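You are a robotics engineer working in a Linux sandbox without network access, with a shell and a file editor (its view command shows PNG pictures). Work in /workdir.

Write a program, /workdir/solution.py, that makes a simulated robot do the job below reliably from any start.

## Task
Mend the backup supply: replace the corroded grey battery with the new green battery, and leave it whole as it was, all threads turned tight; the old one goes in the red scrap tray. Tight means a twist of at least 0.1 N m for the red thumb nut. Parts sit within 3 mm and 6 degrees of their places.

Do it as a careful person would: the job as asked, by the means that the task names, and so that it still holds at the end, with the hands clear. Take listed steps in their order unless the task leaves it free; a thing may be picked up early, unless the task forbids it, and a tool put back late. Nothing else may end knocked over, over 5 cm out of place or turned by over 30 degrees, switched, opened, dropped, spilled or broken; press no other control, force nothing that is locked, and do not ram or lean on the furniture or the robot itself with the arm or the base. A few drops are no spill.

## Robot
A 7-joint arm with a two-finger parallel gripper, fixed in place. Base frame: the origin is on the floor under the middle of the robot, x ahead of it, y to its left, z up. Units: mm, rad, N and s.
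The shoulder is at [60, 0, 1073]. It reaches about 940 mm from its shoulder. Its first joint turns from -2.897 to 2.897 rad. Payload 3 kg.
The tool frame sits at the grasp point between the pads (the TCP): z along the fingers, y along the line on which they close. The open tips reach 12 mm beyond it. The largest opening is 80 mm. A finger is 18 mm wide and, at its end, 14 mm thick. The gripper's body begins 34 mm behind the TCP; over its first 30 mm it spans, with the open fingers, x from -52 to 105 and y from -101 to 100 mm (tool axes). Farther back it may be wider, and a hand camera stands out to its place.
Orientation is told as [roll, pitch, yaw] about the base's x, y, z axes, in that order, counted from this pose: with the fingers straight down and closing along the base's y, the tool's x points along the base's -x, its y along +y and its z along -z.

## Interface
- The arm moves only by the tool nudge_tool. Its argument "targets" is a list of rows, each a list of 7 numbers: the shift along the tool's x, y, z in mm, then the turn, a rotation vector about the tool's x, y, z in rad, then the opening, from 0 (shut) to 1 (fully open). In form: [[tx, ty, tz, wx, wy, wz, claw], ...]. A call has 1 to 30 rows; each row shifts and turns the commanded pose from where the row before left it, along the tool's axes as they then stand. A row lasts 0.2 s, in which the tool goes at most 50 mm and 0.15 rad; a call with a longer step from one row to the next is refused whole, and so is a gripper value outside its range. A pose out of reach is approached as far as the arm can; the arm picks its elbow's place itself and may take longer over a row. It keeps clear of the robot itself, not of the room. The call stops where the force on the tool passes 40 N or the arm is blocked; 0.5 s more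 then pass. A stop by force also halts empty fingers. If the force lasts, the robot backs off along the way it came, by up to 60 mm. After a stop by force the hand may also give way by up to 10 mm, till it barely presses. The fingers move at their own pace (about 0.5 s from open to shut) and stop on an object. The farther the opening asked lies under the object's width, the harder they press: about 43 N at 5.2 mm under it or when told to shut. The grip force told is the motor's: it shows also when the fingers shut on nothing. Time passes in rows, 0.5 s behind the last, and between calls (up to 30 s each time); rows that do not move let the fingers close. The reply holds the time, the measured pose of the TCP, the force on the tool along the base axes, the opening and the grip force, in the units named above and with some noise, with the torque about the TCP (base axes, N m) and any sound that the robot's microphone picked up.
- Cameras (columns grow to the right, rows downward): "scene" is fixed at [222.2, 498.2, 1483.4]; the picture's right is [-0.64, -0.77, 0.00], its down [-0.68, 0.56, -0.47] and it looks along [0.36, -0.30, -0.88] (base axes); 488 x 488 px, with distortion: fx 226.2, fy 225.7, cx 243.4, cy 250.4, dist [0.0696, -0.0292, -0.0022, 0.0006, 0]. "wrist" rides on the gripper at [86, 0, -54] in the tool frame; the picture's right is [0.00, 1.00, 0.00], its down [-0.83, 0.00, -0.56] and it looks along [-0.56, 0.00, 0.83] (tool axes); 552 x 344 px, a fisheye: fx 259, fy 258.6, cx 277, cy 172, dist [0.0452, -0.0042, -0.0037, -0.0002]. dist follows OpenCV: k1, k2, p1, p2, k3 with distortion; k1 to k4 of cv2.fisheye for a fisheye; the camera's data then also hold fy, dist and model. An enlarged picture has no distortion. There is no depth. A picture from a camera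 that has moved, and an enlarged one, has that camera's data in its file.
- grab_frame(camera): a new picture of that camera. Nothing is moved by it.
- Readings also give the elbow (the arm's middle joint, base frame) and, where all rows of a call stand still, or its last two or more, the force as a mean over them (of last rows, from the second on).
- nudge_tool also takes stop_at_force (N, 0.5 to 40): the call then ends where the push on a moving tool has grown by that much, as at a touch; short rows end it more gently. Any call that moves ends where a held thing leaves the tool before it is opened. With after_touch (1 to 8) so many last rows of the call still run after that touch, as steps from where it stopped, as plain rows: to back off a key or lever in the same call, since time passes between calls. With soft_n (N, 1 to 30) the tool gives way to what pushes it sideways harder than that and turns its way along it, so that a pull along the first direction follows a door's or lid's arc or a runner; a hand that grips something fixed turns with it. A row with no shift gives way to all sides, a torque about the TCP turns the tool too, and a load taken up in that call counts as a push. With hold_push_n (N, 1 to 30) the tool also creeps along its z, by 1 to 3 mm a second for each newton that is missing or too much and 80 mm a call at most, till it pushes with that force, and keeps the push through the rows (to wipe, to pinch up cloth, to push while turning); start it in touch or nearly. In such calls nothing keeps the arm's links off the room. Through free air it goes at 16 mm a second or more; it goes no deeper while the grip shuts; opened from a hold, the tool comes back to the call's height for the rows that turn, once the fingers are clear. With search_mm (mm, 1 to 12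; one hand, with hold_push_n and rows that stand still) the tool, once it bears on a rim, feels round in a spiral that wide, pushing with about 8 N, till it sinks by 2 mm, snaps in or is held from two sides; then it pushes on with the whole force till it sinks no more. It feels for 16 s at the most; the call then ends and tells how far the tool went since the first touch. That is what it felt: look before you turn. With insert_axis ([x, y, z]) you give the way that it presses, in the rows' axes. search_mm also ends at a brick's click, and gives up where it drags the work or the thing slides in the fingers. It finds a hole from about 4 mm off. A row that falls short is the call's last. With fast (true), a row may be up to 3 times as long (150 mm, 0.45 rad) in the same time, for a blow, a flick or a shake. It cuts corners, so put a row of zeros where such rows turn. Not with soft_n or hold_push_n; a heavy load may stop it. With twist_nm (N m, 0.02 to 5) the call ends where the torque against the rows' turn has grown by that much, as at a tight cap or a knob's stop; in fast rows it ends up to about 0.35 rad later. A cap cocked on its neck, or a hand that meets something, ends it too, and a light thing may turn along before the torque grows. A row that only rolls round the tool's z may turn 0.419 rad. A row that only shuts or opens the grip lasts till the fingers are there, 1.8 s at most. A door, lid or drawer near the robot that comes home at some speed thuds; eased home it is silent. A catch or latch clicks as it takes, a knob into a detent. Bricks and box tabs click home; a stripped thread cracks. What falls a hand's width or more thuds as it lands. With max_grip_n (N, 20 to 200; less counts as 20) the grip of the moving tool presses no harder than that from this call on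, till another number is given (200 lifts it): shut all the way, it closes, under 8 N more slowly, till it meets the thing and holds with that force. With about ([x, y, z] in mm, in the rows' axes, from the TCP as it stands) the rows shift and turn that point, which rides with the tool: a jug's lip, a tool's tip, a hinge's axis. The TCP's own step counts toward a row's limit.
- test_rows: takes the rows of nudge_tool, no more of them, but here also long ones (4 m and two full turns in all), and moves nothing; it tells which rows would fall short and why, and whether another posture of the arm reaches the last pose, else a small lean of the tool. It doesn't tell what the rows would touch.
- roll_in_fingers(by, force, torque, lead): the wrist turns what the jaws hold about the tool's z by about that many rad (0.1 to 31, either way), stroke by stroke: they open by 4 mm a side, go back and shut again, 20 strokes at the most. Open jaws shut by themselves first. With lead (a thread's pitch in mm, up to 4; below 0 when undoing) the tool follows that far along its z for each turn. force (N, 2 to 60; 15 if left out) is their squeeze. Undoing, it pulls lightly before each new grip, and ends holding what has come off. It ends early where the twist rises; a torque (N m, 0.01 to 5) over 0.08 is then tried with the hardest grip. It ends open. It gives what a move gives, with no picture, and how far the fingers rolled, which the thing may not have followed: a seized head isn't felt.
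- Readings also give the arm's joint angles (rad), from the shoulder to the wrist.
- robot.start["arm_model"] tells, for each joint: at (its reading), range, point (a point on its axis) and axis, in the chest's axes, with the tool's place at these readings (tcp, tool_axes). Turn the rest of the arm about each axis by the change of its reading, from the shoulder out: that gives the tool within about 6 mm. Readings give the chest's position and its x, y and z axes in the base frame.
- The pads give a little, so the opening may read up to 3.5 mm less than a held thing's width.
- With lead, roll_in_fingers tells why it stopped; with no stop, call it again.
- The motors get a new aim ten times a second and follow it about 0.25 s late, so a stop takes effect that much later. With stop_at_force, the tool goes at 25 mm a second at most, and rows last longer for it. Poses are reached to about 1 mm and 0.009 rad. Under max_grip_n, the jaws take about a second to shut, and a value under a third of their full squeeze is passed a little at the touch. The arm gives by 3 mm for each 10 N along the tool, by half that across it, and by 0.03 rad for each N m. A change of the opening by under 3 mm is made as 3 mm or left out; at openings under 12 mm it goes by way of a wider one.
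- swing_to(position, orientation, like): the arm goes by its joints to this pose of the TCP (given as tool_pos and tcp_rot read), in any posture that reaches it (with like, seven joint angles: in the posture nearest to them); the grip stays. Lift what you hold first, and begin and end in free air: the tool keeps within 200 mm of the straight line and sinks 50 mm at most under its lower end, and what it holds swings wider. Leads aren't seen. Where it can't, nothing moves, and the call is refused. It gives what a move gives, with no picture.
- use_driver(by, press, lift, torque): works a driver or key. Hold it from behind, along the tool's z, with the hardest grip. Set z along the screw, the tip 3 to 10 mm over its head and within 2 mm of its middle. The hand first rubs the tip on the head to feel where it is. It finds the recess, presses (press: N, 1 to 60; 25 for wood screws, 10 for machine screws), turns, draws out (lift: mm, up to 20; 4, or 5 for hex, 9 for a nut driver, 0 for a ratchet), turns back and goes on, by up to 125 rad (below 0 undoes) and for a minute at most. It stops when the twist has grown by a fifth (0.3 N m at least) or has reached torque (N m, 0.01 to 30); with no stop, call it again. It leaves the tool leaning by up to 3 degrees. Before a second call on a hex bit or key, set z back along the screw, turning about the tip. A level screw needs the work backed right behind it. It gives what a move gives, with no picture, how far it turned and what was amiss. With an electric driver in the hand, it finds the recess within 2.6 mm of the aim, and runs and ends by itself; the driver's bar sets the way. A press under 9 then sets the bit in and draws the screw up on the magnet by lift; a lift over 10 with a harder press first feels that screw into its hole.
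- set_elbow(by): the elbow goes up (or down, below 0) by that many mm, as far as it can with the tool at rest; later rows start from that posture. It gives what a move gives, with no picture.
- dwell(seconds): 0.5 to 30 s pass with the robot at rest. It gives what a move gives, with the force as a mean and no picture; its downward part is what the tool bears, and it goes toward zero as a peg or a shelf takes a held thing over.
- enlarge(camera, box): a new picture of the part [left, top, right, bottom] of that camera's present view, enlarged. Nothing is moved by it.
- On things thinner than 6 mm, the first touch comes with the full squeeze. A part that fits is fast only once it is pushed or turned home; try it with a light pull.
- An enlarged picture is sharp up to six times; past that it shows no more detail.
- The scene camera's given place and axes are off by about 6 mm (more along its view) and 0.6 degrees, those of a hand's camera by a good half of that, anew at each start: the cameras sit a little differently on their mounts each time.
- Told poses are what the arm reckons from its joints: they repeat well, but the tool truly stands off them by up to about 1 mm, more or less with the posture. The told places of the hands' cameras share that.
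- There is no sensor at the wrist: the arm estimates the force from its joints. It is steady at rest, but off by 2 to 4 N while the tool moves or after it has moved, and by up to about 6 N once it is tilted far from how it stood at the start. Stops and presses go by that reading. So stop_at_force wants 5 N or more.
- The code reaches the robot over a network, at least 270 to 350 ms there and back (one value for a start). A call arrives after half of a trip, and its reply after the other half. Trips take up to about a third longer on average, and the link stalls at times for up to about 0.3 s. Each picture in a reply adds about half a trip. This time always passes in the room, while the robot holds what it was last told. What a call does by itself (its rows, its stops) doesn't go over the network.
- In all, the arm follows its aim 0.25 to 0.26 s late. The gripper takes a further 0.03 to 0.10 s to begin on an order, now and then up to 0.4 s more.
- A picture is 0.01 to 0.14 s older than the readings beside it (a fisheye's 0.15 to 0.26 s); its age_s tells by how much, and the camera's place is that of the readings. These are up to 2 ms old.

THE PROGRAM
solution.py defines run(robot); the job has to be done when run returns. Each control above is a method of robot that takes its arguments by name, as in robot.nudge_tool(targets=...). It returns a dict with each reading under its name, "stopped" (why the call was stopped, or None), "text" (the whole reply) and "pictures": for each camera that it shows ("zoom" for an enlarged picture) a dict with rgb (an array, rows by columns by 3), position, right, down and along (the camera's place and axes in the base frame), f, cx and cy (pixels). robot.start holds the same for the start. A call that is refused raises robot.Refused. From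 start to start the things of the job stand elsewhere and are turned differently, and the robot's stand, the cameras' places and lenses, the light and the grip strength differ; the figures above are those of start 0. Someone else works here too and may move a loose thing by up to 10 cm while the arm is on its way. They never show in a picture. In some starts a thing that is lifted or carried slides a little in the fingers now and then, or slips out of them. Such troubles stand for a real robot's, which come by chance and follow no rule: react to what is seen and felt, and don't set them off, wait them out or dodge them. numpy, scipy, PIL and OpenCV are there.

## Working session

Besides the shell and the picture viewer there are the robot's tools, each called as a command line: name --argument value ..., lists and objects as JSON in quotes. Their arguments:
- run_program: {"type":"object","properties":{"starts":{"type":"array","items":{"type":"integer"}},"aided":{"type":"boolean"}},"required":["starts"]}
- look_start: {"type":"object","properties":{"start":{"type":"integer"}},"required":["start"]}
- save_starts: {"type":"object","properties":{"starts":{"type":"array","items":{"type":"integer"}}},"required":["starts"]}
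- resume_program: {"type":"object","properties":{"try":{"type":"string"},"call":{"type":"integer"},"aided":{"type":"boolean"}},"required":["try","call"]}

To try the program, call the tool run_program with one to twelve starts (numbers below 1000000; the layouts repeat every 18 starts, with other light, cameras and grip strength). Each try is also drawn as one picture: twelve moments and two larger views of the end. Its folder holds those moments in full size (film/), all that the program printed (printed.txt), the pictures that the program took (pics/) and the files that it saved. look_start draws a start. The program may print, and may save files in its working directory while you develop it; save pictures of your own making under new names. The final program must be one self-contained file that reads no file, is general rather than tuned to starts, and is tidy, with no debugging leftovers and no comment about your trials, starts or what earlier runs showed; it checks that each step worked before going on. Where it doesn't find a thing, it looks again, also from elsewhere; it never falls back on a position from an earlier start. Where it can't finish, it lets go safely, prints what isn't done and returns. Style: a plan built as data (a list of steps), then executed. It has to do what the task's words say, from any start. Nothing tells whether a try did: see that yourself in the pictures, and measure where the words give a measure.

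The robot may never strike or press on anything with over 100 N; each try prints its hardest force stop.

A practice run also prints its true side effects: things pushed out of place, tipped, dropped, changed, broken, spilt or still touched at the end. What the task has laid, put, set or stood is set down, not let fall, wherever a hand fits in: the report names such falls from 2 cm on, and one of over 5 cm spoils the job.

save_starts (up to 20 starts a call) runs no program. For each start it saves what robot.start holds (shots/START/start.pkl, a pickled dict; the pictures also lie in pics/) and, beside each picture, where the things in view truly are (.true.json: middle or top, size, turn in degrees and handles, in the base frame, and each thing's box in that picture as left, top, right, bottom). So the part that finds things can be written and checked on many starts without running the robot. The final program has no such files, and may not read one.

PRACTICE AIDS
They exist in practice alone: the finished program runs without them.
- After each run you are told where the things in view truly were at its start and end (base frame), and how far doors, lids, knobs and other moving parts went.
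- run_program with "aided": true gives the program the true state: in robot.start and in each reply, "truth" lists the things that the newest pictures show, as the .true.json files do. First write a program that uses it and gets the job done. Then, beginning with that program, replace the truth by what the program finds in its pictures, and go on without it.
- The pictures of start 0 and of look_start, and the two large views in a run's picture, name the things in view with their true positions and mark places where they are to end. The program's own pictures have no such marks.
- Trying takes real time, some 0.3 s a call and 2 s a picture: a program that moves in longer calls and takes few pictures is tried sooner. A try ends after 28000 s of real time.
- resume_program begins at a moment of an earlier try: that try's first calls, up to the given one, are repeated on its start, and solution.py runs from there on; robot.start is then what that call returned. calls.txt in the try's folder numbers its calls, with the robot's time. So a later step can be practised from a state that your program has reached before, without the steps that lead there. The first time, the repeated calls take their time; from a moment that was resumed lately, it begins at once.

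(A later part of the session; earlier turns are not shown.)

```bash
cd /workdir && cat dev/p5_job.py dev/instrument.py dev/build.py dev/lg.sh dev/ov.py dev/lib.py
```

```text
# ---------------------------------------------------------------- the job

def grasp(height, yaw, lean=0.0, along=0.0):
    """The tool's pose in a part's frame; a lean raises the camera's side of the hand."""
    return shift(along, 0, height) @ turn(z=yaw) @ DOWN @ turn(y=lean)


WELL_GRASPS = [(grasp(46, np.pi, lean), 3 * abs(lean - 0.3)) for lean in (0.2, 0.3, 0.4)]
GRASPS = {
    "nut": [(grasp(15, k * np.pi / 6), 0) for k in range(12)],
    "cover": [(grasp(62, np.pi, along=-3), 0), (grasp(62, 0, along=-3), 3)],
    "link": [(grasp(39, np.pi / 2), 0), (grasp(39, -np.pi / 2), 0)],
    "old battery": WELL_GRASPS + [(grasp(46, np.pi, 0.5, along=-10), 1.2)],
    "new battery": WELL_GRASPS,
}
THICKNESS = {"nut": 18, "cover": 16, "link": 18, "old battery": 43, "new battery": 43}
TIGHT, PITCH = 0.16, 1.0


class Job:
    def __init__(self, robot):
        self.arm = Arm(robot)
        self.work = Workplace(self.arm)

    # Taking

    def tray_poses(self):
        """Poses of the old battery inside the tray, each with a cost that favours the middle."""
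        tray = self.work.loose["tray"]
        corners = corners_of(SHAPES["old battery"])
        inward = (self.arm.shoulder - tray[:3, 3]) @ tray[:3, :2]
        for yaw in np.arange(24) * np.pi / 12:
            play = np.array([60, 75]) - np.abs(carry(turn(z=yaw), corners)[:, :2]).max(0) - 7
            for share in (0, 0.5, 1) if play.min() > 0 else ():
                offset = share * play * np.clip(2 * unit(inward), -1, 1)
                yield tray @ standing(*offset, yaw, 4), share + max(15 - play.min(), 0) / 10

    def best(self, options):
        """The cheapest of (value, cost) options, or None if none is possible."""
        value, cost = min(options, key=lambda option: option[1], default=(None, np.inf))
        return value if cost < np.inf else None

    def choose_grasp(self, name, goals):
        """A grasp that can be made where the part is and, if possible, kept to one of the goals."""
        work, pose = self.work, self.work.pose(name)
        roof = work.heights(but=name)[0]
        direct = self.best(
            (g, cost + work.awkwardness(pose @ g, roof)
             + min((extra + work.awkwardness(goal @ g, roof) for goal, extra in goals), default=0))
            for g, cost in GRASPS[name])
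        if direct is not None:
            return direct, 0.0, True
        leans = (-0.4, -0.2, 0.0, 0.2, 0.4)
        any_way = self.best(
            ((g @ turn(y=lean), roll), 2 * abs(lean) + 12 * abs(roll) + work.awkwardness(pose @ g @ turn(y=lean) @ turn(x=roll), roof))
            for g in [grasp(GRASPS[name][0][0][2, 3], lean_and_yaw(GRASPS[name][0][0])[1] + k * np.pi) for k in (0, 1)]
            for lean in leans for roll in ((0.0,) if name in work.seated else (0.0, -0.15, 0.15, -0.27, 0.27)))
        if any_way is None:
            raise Trouble(f"the {name} is out of reach")
        return *any_way, False

    def reach_round(self, name, goals):
        """Bring the open fingers round a part, measuring it on the way down."""
        arm, work = self.arm, self.work
        for _ in range(5):
            g, roll, direct = self.choose_grasp(name, goals)
            work.travel(raised(work.pose(name) @ g @ turn(x=roll), 70))
            arm.grip(THICKNESS[name] + 20)
            if not work.stays(name):
                continue
            if arm.feel(raised(work.pose(name) @ g @ turn(x=roll), 28)) or not work.stays(name):
                continue
            goal = work.pose(name) @ g @ turn(x=roll)
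            if not arm.feel(goal, pace=3.0):
                arm.trim(goal)
                return g, direct
        raise Trouble(f"the fingers do not get round the {name}")

    def close_on(self, name, g, pose):
        """Grip the part at this pose; the pads centre it and bring it square to themselves."""
        arm, work = self.arm, self.work
        off = inverse(arm.pose) @ pose @ g
        arm.grip(0)
        if not 0.6 < arm.width / THICKNESS[name] < 1.3:
            arm.grip(THICKNESS[name] + 20)
            raise Trouble(f"the fingers missed the {name}")
        work.loose.pop(name, None)
        work.seated -= {name}
        work.held, work.in_hand = name, frame(off[:3, 3] * [1, 0, 1], rotvec_of(off) * [0, 1, 0]) @ inverse(g)

    def lift(self):
        """Draw the held part straight up, slowly at first."""
        arm, work = self.arm, self.work
        start = arm.pose
        arm.move(raised(start, 16), pace=2.0)
        arm.move(work.clear_above(start), pace=15.0)
        self.work.check_hold()

    def take(self, name, goals=()):
        """End with the part lifted, in a grasp that suits one of the goals."""
        for _ in range(3):
            if self.work.held == name:
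                return
            g, direct = self.reach_round(name, goals)
            self.close_on(name, g, self.work.pose(name))
            self.lift()
            if not direct:
                self.put_aside([GRASPS[name][1][0]])
        raise Trouble(f"the {name} cannot be taken in a way that suits")

    # Putting down

    def tool_for(self, pose):
        return pose @ inverse(self.work.in_hand)

    def land(self, pose, above, force=6.0):
        """Lower the held part toward a pose till it bears; tells how far over that pose it stopped."""
        arm, goal = self.arm, self.tool_for(pose)
        if not arm.feel(raised(goal, above)):
            arm.trim(raised(goal, above), self.work.in_hand[:3, 3])
            arm.feel(raised(goal, -10), force, pace=1.5)
        self.work.check_hold()
        return arm.pose[2, 3] - goal[2, 3]

    def let_go(self, seated=False):
        work, name = self.work, self.work.held
        if seated:
            work.seated |= {name}
        else:
            pose = work.pose(name)
            work.loose[name] = standing(*pose[:2, 3], heading(pose), BENCH + (4 if name == "old battery" else 0))
        work.held = None
        self.arm.grip(THICKNESS[name] + 16)

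    def withdraw(self):
        self.arm.move(self.work.clear_above(raised(self.arm.pose, 60)), pace=20.0)

    def put_aside(self, grasps=()):
        """Stand the held part on a bare piece of bench."""
        work, name = self.work, self.work.held
        for _ in range(4):
            pose = work.parking([inverse(work.in_hand), *grasps])
            work.travel(self.tool_for(pose))
            work.photograph()
            if work.heights()[1][cell_of(carry(pose, corners_of(SHAPES[name])))].min() < 15:
                continue
            if self.land(pose, 8) < 5:
                self.let_go()
                self.withdraw()
                return work.stays(name)
        raise Trouble(f"the {name} does not come down on the bench")

    def line_up(self, name, low):
        """Hold the part `low` mm over its seat, with both just measured."""
        arm, work = self.arm, self.work

        def over(height, along=0.0):
            return self.tool_for(work.loose["supply"] @ shift(along, 0, height) @ SEATS[name])

        for _ in range(5):
            work.travel(over(low, 45 if name == "cover" else 0))
            if not work.stays("supply"):
                continue
            if name == "cover":
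                work.travel(over(low))
            if not arm.feel(over(low)) and (name == "cover" or work.stays("supply")):
                return work.loose["supply"] @ SEATS[name]
        raise Trouble(f"the {name} cannot be lined up with its seat")

    def take_for_seat(self, name):
        self.take(name, [(self.work.loose["supply"] @ SEATS[name], 0)])

    def screw(self, way):
        """Turn the nut till it is tight (way 1) or off its thread (way -1)."""
        for _ in range(5):
            options = {"torque": TIGHT} if way > 0 else {}
            reply = self.arm.call("roll_in_fingers", by=31 * way, lead=PITCH * way, force=20, **options)
            self.arm.opening = 0 if reply["finger_force"] > 5 else reply["width"]
            if reply["stopped"]:
                return reply["stopped"]
        return "it turns without end"

    # The steps

    def survey(self):
        view = View(self.arm.robot.start["pictures"]["scene"])
        for name in {"supply", "new battery", "tray"} - set(self.work.loose):
            for pose in self.work.sightings(view, name)[:1]:
                self.work.loose[name] = pose
        self.work.find("supply")
        self.work.calibrate()
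        self.work.find("new battery")
        self.work.find("tray")

    def unscrew(self, name):
        arm, work = self.arm, self.work
        if name in work.seated:
            g, _ = self.reach_round(name, ())
            outcome = self.screw(-1)
            if "come off" not in outcome:
                arm.grip(THICKNESS[name] + 16)
                raise Trouble(f"the nut does not come off: {outcome}")
            self.close_on(name, g, arm.pose @ inverse(g))
            self.lift()

    def set_aside(self, name):
        if name in self.work.seated:
            self.take(name)
        if self.work.held:
            self.put_aside()

    def scrap(self, name):
        work = self.work
        self.take(name, list(self.tray_poses()))
        for _ in range(4):
            roof = work.heights()[0]
            pose = self.best((pose, cost + work.awkwardness(self.tool_for(pose), roof)) for pose, cost in self.tray_poses())
            if pose is None:
                raise Trouble("the tray is out of reach")
            in_tray = inverse(work.loose["tray"]) @ pose
            work.travel(self.tool_for(pose))
            if work.stays("tray") and self.land(work.loose["tray"] @ in_tray, 8) < 5:
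                self.let_go()
                return self.withdraw()
        raise Trouble("the old battery does not come down in the tray")

    def insert(self, name):
        """Lower a part into a seat that holds it by its shape."""
        self.take_for_seat(name)
        seat = self.line_up(name, 60 if name == "cover" else 42)
        if self.land(seat, 14 if name == "cover" else 32, force=8.0) > 1.8:
            self.arm.send(np.zeros((5, 6)), hold_push_n=10, search_mm=4, insert_axis=list(-self.arm.pose[2, :3]))
            self.arm.press(2, 5)
        if self.work.pose(name)[2, 3] - seat[2, 3] > 1.8:
            raise Trouble(f"the {name} does not sink into its seat")
        self.let_go(seated=True)
        self.withdraw()
        self.work.sits(name)

    def plug_in(self, name):
        arm = self.arm
        self.take_for_seat(name)
        seat = self.line_up(name, 25)
        self.land(seat, 11)
        arm.press(30, 12)
        snapped = "snap" in str(arm.reading.get("heard"))
        arm.press(2, 10)
        if not snapped:
            raise Trouble("the link does not snap home")
        self.let_go(seated=True)
        self.withdraw()
        self.work.sits(name)

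    def screw_on(self, name):
        arm = self.arm
        self.take_for_seat(name)
        seat = self.line_up(name, 20)
        height = self.land(seat, 11, force=5.0)
        arm.press(4, 6)
        if not 3 < self.work.pose(name)[2, 3] - seat[2, 3] < 6.5:
            raise Trouble("the nut does not sit on the stud")
        self.work.held = None
        self.work.seated |= {name}
        outcome = self.screw(1)
        arm.grip(THICKNESS[name] + 16)
        if "torque asked" not in outcome:
            raise Trouble(f"the nut does not get tight: {outcome}")
        self.withdraw()
        self.work.sits(name)

    def stand_clear(self):
        self.work.travel(self.work.vantage(self.work.loose["supply"][:3, 3]))
        self.work.stays("supply")


PLAN = [
    ("find the supply, the new battery and the tray", Job.survey),
    ("undo the thumb nut", Job.unscrew, "nut"),
    ("set the thumb nut aside", Job.set_aside, "nut"),
    ("lift off the cover", Job.set_aside, "cover"),
    ("pull out the link", Job.set_aside, "link"),
    ("put the old battery in the scrap tray", Job.scrap, "old battery"),
    ("put the new battery in", Job.insert, "new battery"),
    ("plug the link in", Job.plug_in, "link"),
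    ("put the cover on", Job.insert, "cover"),
    ("turn the thumb nut tight", Job.screw_on, "nut"),
    ("stand clear", Job.stand_clear),
]


def run(robot):
    job = Job(robot)
    for index, (title, step, *arguments) in enumerate(PLAN):
        for attempt in range(3):
            try:
                step(job, *arguments)
                break
            except Trouble as trouble:
                print(f"Could not {title}: {trouble}.")
                job.withdraw()
                job.work.photograph()
                if any(name not in job.work.loose and name not in job.work.seated and name != job.work.held for name in SEATS):
                    job.arm.call("grab_frame", camera="scene")
                    job.arm.grip(80)
                    job.work.travel(job.work.vantage(job.arm.pose[:3, 3]))
                    job.work.photograph()
                    return
        else:
            return
    print("Done.")


# ================================================================ DEV ONLY: logging
import pickle as _pk, time as _tm, traceback as _tb
_L = open('log.txt', 'w'); _S = dict(n=0, pic=0, truth={}, job=None, t=0)
def _log(*a):
    print(*a, file=_L); _L.flush()
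def _p(P):
    if P is None: return 'None'
    return '[%.1f %.1f %.1f|%.1f %.1f %.1f]' % (*P[:3, 3], *np.degrees(Rotation.from_matrix(P[:3, :3]).as_euler('xyz')))
_NAMES = {'small backup supply': 'supply', 'new green battery': 'new battery', 'battery cover': 'cover', 'red thumb nut': 'nut',
          'corroded grey battery': 'old battery', 'red scrap tray': 'tray'}
def _state():
    w = _S['job'].work
    return {k: (dict(v) if isinstance(v, dict) else v) for k, v in vars(w).items() if k not in ('arm', 'cells', 'bare', 'seen')}
_call = Arm.call
def _logged(self, control, **a):
    r = _call(self, control, **a); _S['n'] += 1; _S['t'] = r.get('t', _S['t'])
    d = {k: v for k, v in a.items() if k != 'targets'}
    if 'targets' in a: d['n'] = len(a['targets']); d['sum'] = np.round(np.sum(a['targets'], 0)[:6], 2).tolist(); d['o'] = round(a['targets'][-1][6] * 80)
    st = r.get('stopped'); st = 'TOUCH' if st and 'changed by as much' in st else st
    ex = {k: v for k, v in r.items() if k not in ('text', 'truth', 'pictures', 'chest position', 'chest axes', 'elbow', 'joint angles', 'stopped', 't', 'tool_pos', 'tcp_rot', 'ft_force', 'moment', 'width', 'finger_force') and 'allow' not in k and not (k.startswith('stopped in') and st == 'TOUCH')}
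    if control != 'grab_frame':
        _log(f"  #{_S['n']} t{_S['t']} {control[:5]} {d} -> {r.get('tool_pos')} {r.get('tcp_rot')} F{r.get('ft_force')} M{r.get('moment')} w{r.get('width')} j7 {r.get('joint angles', [0]*7)[6]}", st or '', ex or '')
    for x in r.get('truth') or []:
        nm = _NAMES.get(x['name'], 'link' if 'link' in x['name'] or 'plug' in x['name'] else None)
        if nm and r.get('pictures'): _S['truth'][nm] = dict(x, at=_S['n'])
    for cam, pic in (r.get('pictures') or {}).items():
        _S['pic'] += 1; _log(f"  #{_S['n']} picture {_S['pic']} {cam}")
        q = dict(pic); q['png'] = cv2.imencode('.png', q.pop('rgb'))[1]
        _S['last'] = dict(picture=q, cam=cam, tool=self.pose, width=self.width, before=_state(), truth=r.get('truth'), call=_S['n'])
        _dump()
    return r
def _dump():
    _S['last']['after'] = _state(); _pk.dump(_S['last'], open('v%03d.pkl' % _S['pic'], 'wb'))
Arm.call = _logged
def _err(name, P):
    x = _S['truth'].get(name)
    if not x or x['at'] != _S['n']: return ''
    c = x.get('centre', x.get('top')); e = carry(P, ball_of(SHAPES[name])[0]) - c
    return 'err %.1f %.1f %.1f yaw %.1f tilt %s' % (*e, np.degrees(wrap(heading(P) - np.radians(x['yaw']))), x.get('tilt'))
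def _wrap(cls, name, after):
    f = getattr(cls, name)
    def g(self, *a, **k):
        t = _tm.process_time(); r = f(self, *a, **k); after(self, r, _tm.process_time() - t, *a, **k); return r
    setattr(cls, name, g)
_fit = fit
def fit(*a, **k):
    r = _fit(*a, **k); _S['support'] = r[1]; return r
_wrap(Workplace, 'match', lambda s, r, t, v, name, pose, reach, *a, **k: _log(f"      match {name} reach {reach} q {r[0]:.2f} sup {_S['support']:.2f} {_p(r[1])} moved {apart(pose, r[1])[0]:.2f} {_err(name, r[1])} ({t:.1f}s)"))
_wrap(Workplace, 'spot', lambda s, r, t, *a, **k: _dump())
_wrap(Workplace, 'measure_held', lambda s, r, t, *a: (_log(f"      held {s.held} sup {_S['support']:.2f} tool in part {_p(inverse(s.in_hand) @ DOWN)} {_err(s.held, s.pose(s.held))}"), _dump()))
_wrap(Workplace, 'calibrate', lambda s, r, t: (_log('      mount', _p(s.mount), 'supply', _p(s.loose['supply']), _err('supply', s.loose['supply'])), _dump()))
def _map(s, r, t, *a):
    roof, room = s.heights(); im = np.dstack([np.clip(roof - BENCH, 0, 255), np.clip(room * 2, 0, 255), 255 * (room > 0)]).astype(np.uint8)
    im[cell_of(carry(r, corners_of(SHAPES[s.held])))] = (255, 255, 255); cv2.imwrite('map%03d.png' % _S['n'], im)
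    _log(f"      parking {s.held} {_p(r)} room {room[cell_of(r[:3, 3])]:.0f} ({t:.1f}s)")
_wrap(Workplace, 'parking', _map)
_wrap(Job, 'land', lambda s, r, t, *a, **k: _log(f"      landed {r:.2f} over"))
def _fit_log(view, solids, pose, others, sigma, *a, **k):
    r = _fit(view, solids, pose, others, sigma, *a, **k); _S['support'] = r[1]
    if sigma is IN_SEAT: _log(f"      in seat {_p(inverse(pose) @ r[0])} sup {r[1]:.2f}")
    return r
fit = _fit_log
_init = Job.__init__
def _job_init(self, robot):
    _init(self, robot); _S['job'] = self
Job.__init__ = _job_init
def _step(title, f):
    def g(job, *a):
        _log(f"== {title} (call {_S['n']}, t {_S['t']})")
        _pk.dump(dict(_state(), bare=job.work.bare.astype(np.float16), seen=job.work.seen.astype(np.float16), opening=job.arm.opening), open('state%03d.pkl' % _S['n'], 'wb'))
        try: return f(job, *a)
        except Exception as e:
            _log('!! ', repr(e)); _log(''.join(_tb.format_exc().splitlines(True)[-8:]) if not isinstance(e, Trouble) else ''); raise
    return g
PLAN = [(t, _step(t, f), *a) for t, f, *a in PLAN]
import glob, sys
s=''.join(open(f).read() for f in sorted(glob.glob('/workdir/dev/p[0-9]_*.py')))
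if 'final' not in sys.argv: s+=open('/workdir/dev/instrument.py').read()
for a in sys.argv[1:]:
    if a.endswith('.py'): s+='\n'+open(a).read()
compile(s,'solution.py','exec'); open('/workdir/solution.py','w').write(s); print(len(s.splitlines()),'lines')
#!/bin/bash
# lg.sh run_dir_glob 'from pattern' [lines]
f=$(ls -d /workdir/runs/$1*/ | head -1)log.txt
awk -v p="$2" 'index($0,p){s=1} s' $f | sed -e "s/{'mean force[^}]*\]}//; s/'mean force': \[[^]]*\]//; s/'stop_at_force'/saf/; s/'sum'://; s/, / /g; s/'//g; s/ M\[[^]]*\]//" | grep -v "reach 12.0 q 0.[01]" | cut -c1-${W:-190} | head -${3:-40}
exec(open('/workdir/dev/lib.py').read())
# usage: ov.py cols scale run.start:k,k ...
ims=[]
for a in sys.argv[3:]:
    run,ks=a.split(':'); r,s=run.split('.')
    for k in ks.split(','):
        v,b,d=rec('/workdir/runs/%03d_start%s'%(int(r),s),int(k)); B=list(b.values())
        im=overlay(v,B+v.hand,k=2,which=range(len(B)),rot=d['cam']=='wrist') if not os.environ.get('RAW') else cv2.resize(np.ascontiguousarray(v.raw.astype(np.uint8)[::-1,::-1] if d['cam']=='wrist' else v.raw.astype(np.uint8)),None,fx=2,fy=2)
        if d['cam']!='wrist': im=cv2.resize(im,(688,688),interpolation=cv2.INTER_AREA)
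        sc=float(sys.argv[2])/2; im=cv2.resize(im,None,fx=sc,fy=sc,interpolation=cv2.INTER_AREA); cv2.putText(im,f'{run}:{k}',(5,im.shape[0]-8),0,0.6,(255,255,0),2); ims.append(im)
save('m',grid(ims,int(sys.argv[1])))
import glob as _g
for _f in sorted(_g.glob('/workdir/dev/p[0-9]_*.py')): exec(compile(open(_f).read(), _f, 'exec'))
exec(open('/workdir/dev/tools.py').read())
def overlay(view, bodies, k=2, which=None, rot=True):
    im = cv2.resize(np.clip(view.raw,0,255).astype(np.uint8), None, fx=k, fy=k, interpolation=cv2.INTER_CUBIC)
    for i,(s,p) in enumerate(bodies):
        if which is not None and i not in which: continue
        o = Outline(view, s, p, bodies[:i]+bodies[i+1:]); px = view.project(carry(p,o.points)); o.search(p,0)
        good = o.found & (np.abs(o.misses(p))<1) if len(px) else []
        for q,g in zip(px,good):
            x,y = np.round((q+0.5)*k-0.5).astype(int); im[y,x] = (0,255,255) if g else (255,0,255); im[y,min(x+1,im.shape[1]-1)] = im[y,x]
    return np.ascontiguousarray(im[::-1,::-1]) if rot else im
def rectify(view, pose, xr, yr, k=6, tick=5):
    xs=np.arange(xr[0],xr[1],1/k); ys=np.arange(yr[1],yr[0],-1/k)
    P=np.stack([*np.meshgrid(xs,ys),np.zeros((len(ys),len(xs)))],-1)
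    im=cv2.remap(view.raw, view.project(carry(pose,P)).astype(np.float32), None, cv2.INTER_CUBIC)
    im=(255*(np.clip(im,0,255)/255)**0.75).astype(np.uint8)
    for x in range(int(np.ceil(xr[0]/tick))*tick,xr[1],tick):
        c=int(round((x-xr[0])*k)); im[::4,c]=(255,255,0)
        if x%(2*tick)==0: cv2.putText(im,str(x),(c+1,10),0,0.35,(0,255,255),1)
    for y in range(int(np.ceil(yr[0]/tick))*tick+tick,yr[1],tick):
        c=int(round((yr[1]-y)*k)); im[c,::4]=(255,255,0)
        if y%(2*tick)==0: cv2.putText(im,str(y),(1,c-1),0,0.35,(0,255,255),1)
    return im
def rec(run, k):
    d = load(glob.glob(f'/workdir/runs/{run:03d}_*')[0] + f'/v{k:03d}') if isinstance(run,int) else load(run+f'/v{k:03d}')
    d['picture']['rgb'] = cv2.imdecode(d['picture']['png'], cv2.IMREAD_COLOR); st = d['after']
    v = View(d['picture'], st['mount'] if d['cam'] == 'wrist' else None)
    bodies = {n: (assembly(st['seated']) if n == 'supply' else SHAPES[n], p) for n, p in st['loose'].items()}
    if d['cam'] == 'wrist': v.hand = [(finger_shape(round(d['width'])), d['tool'])]
    if st['held']: bodies[st['held']] = (SHAPES[st['held']], d['tool'] @ st['in_hand'])
    return v, bodies, d
```

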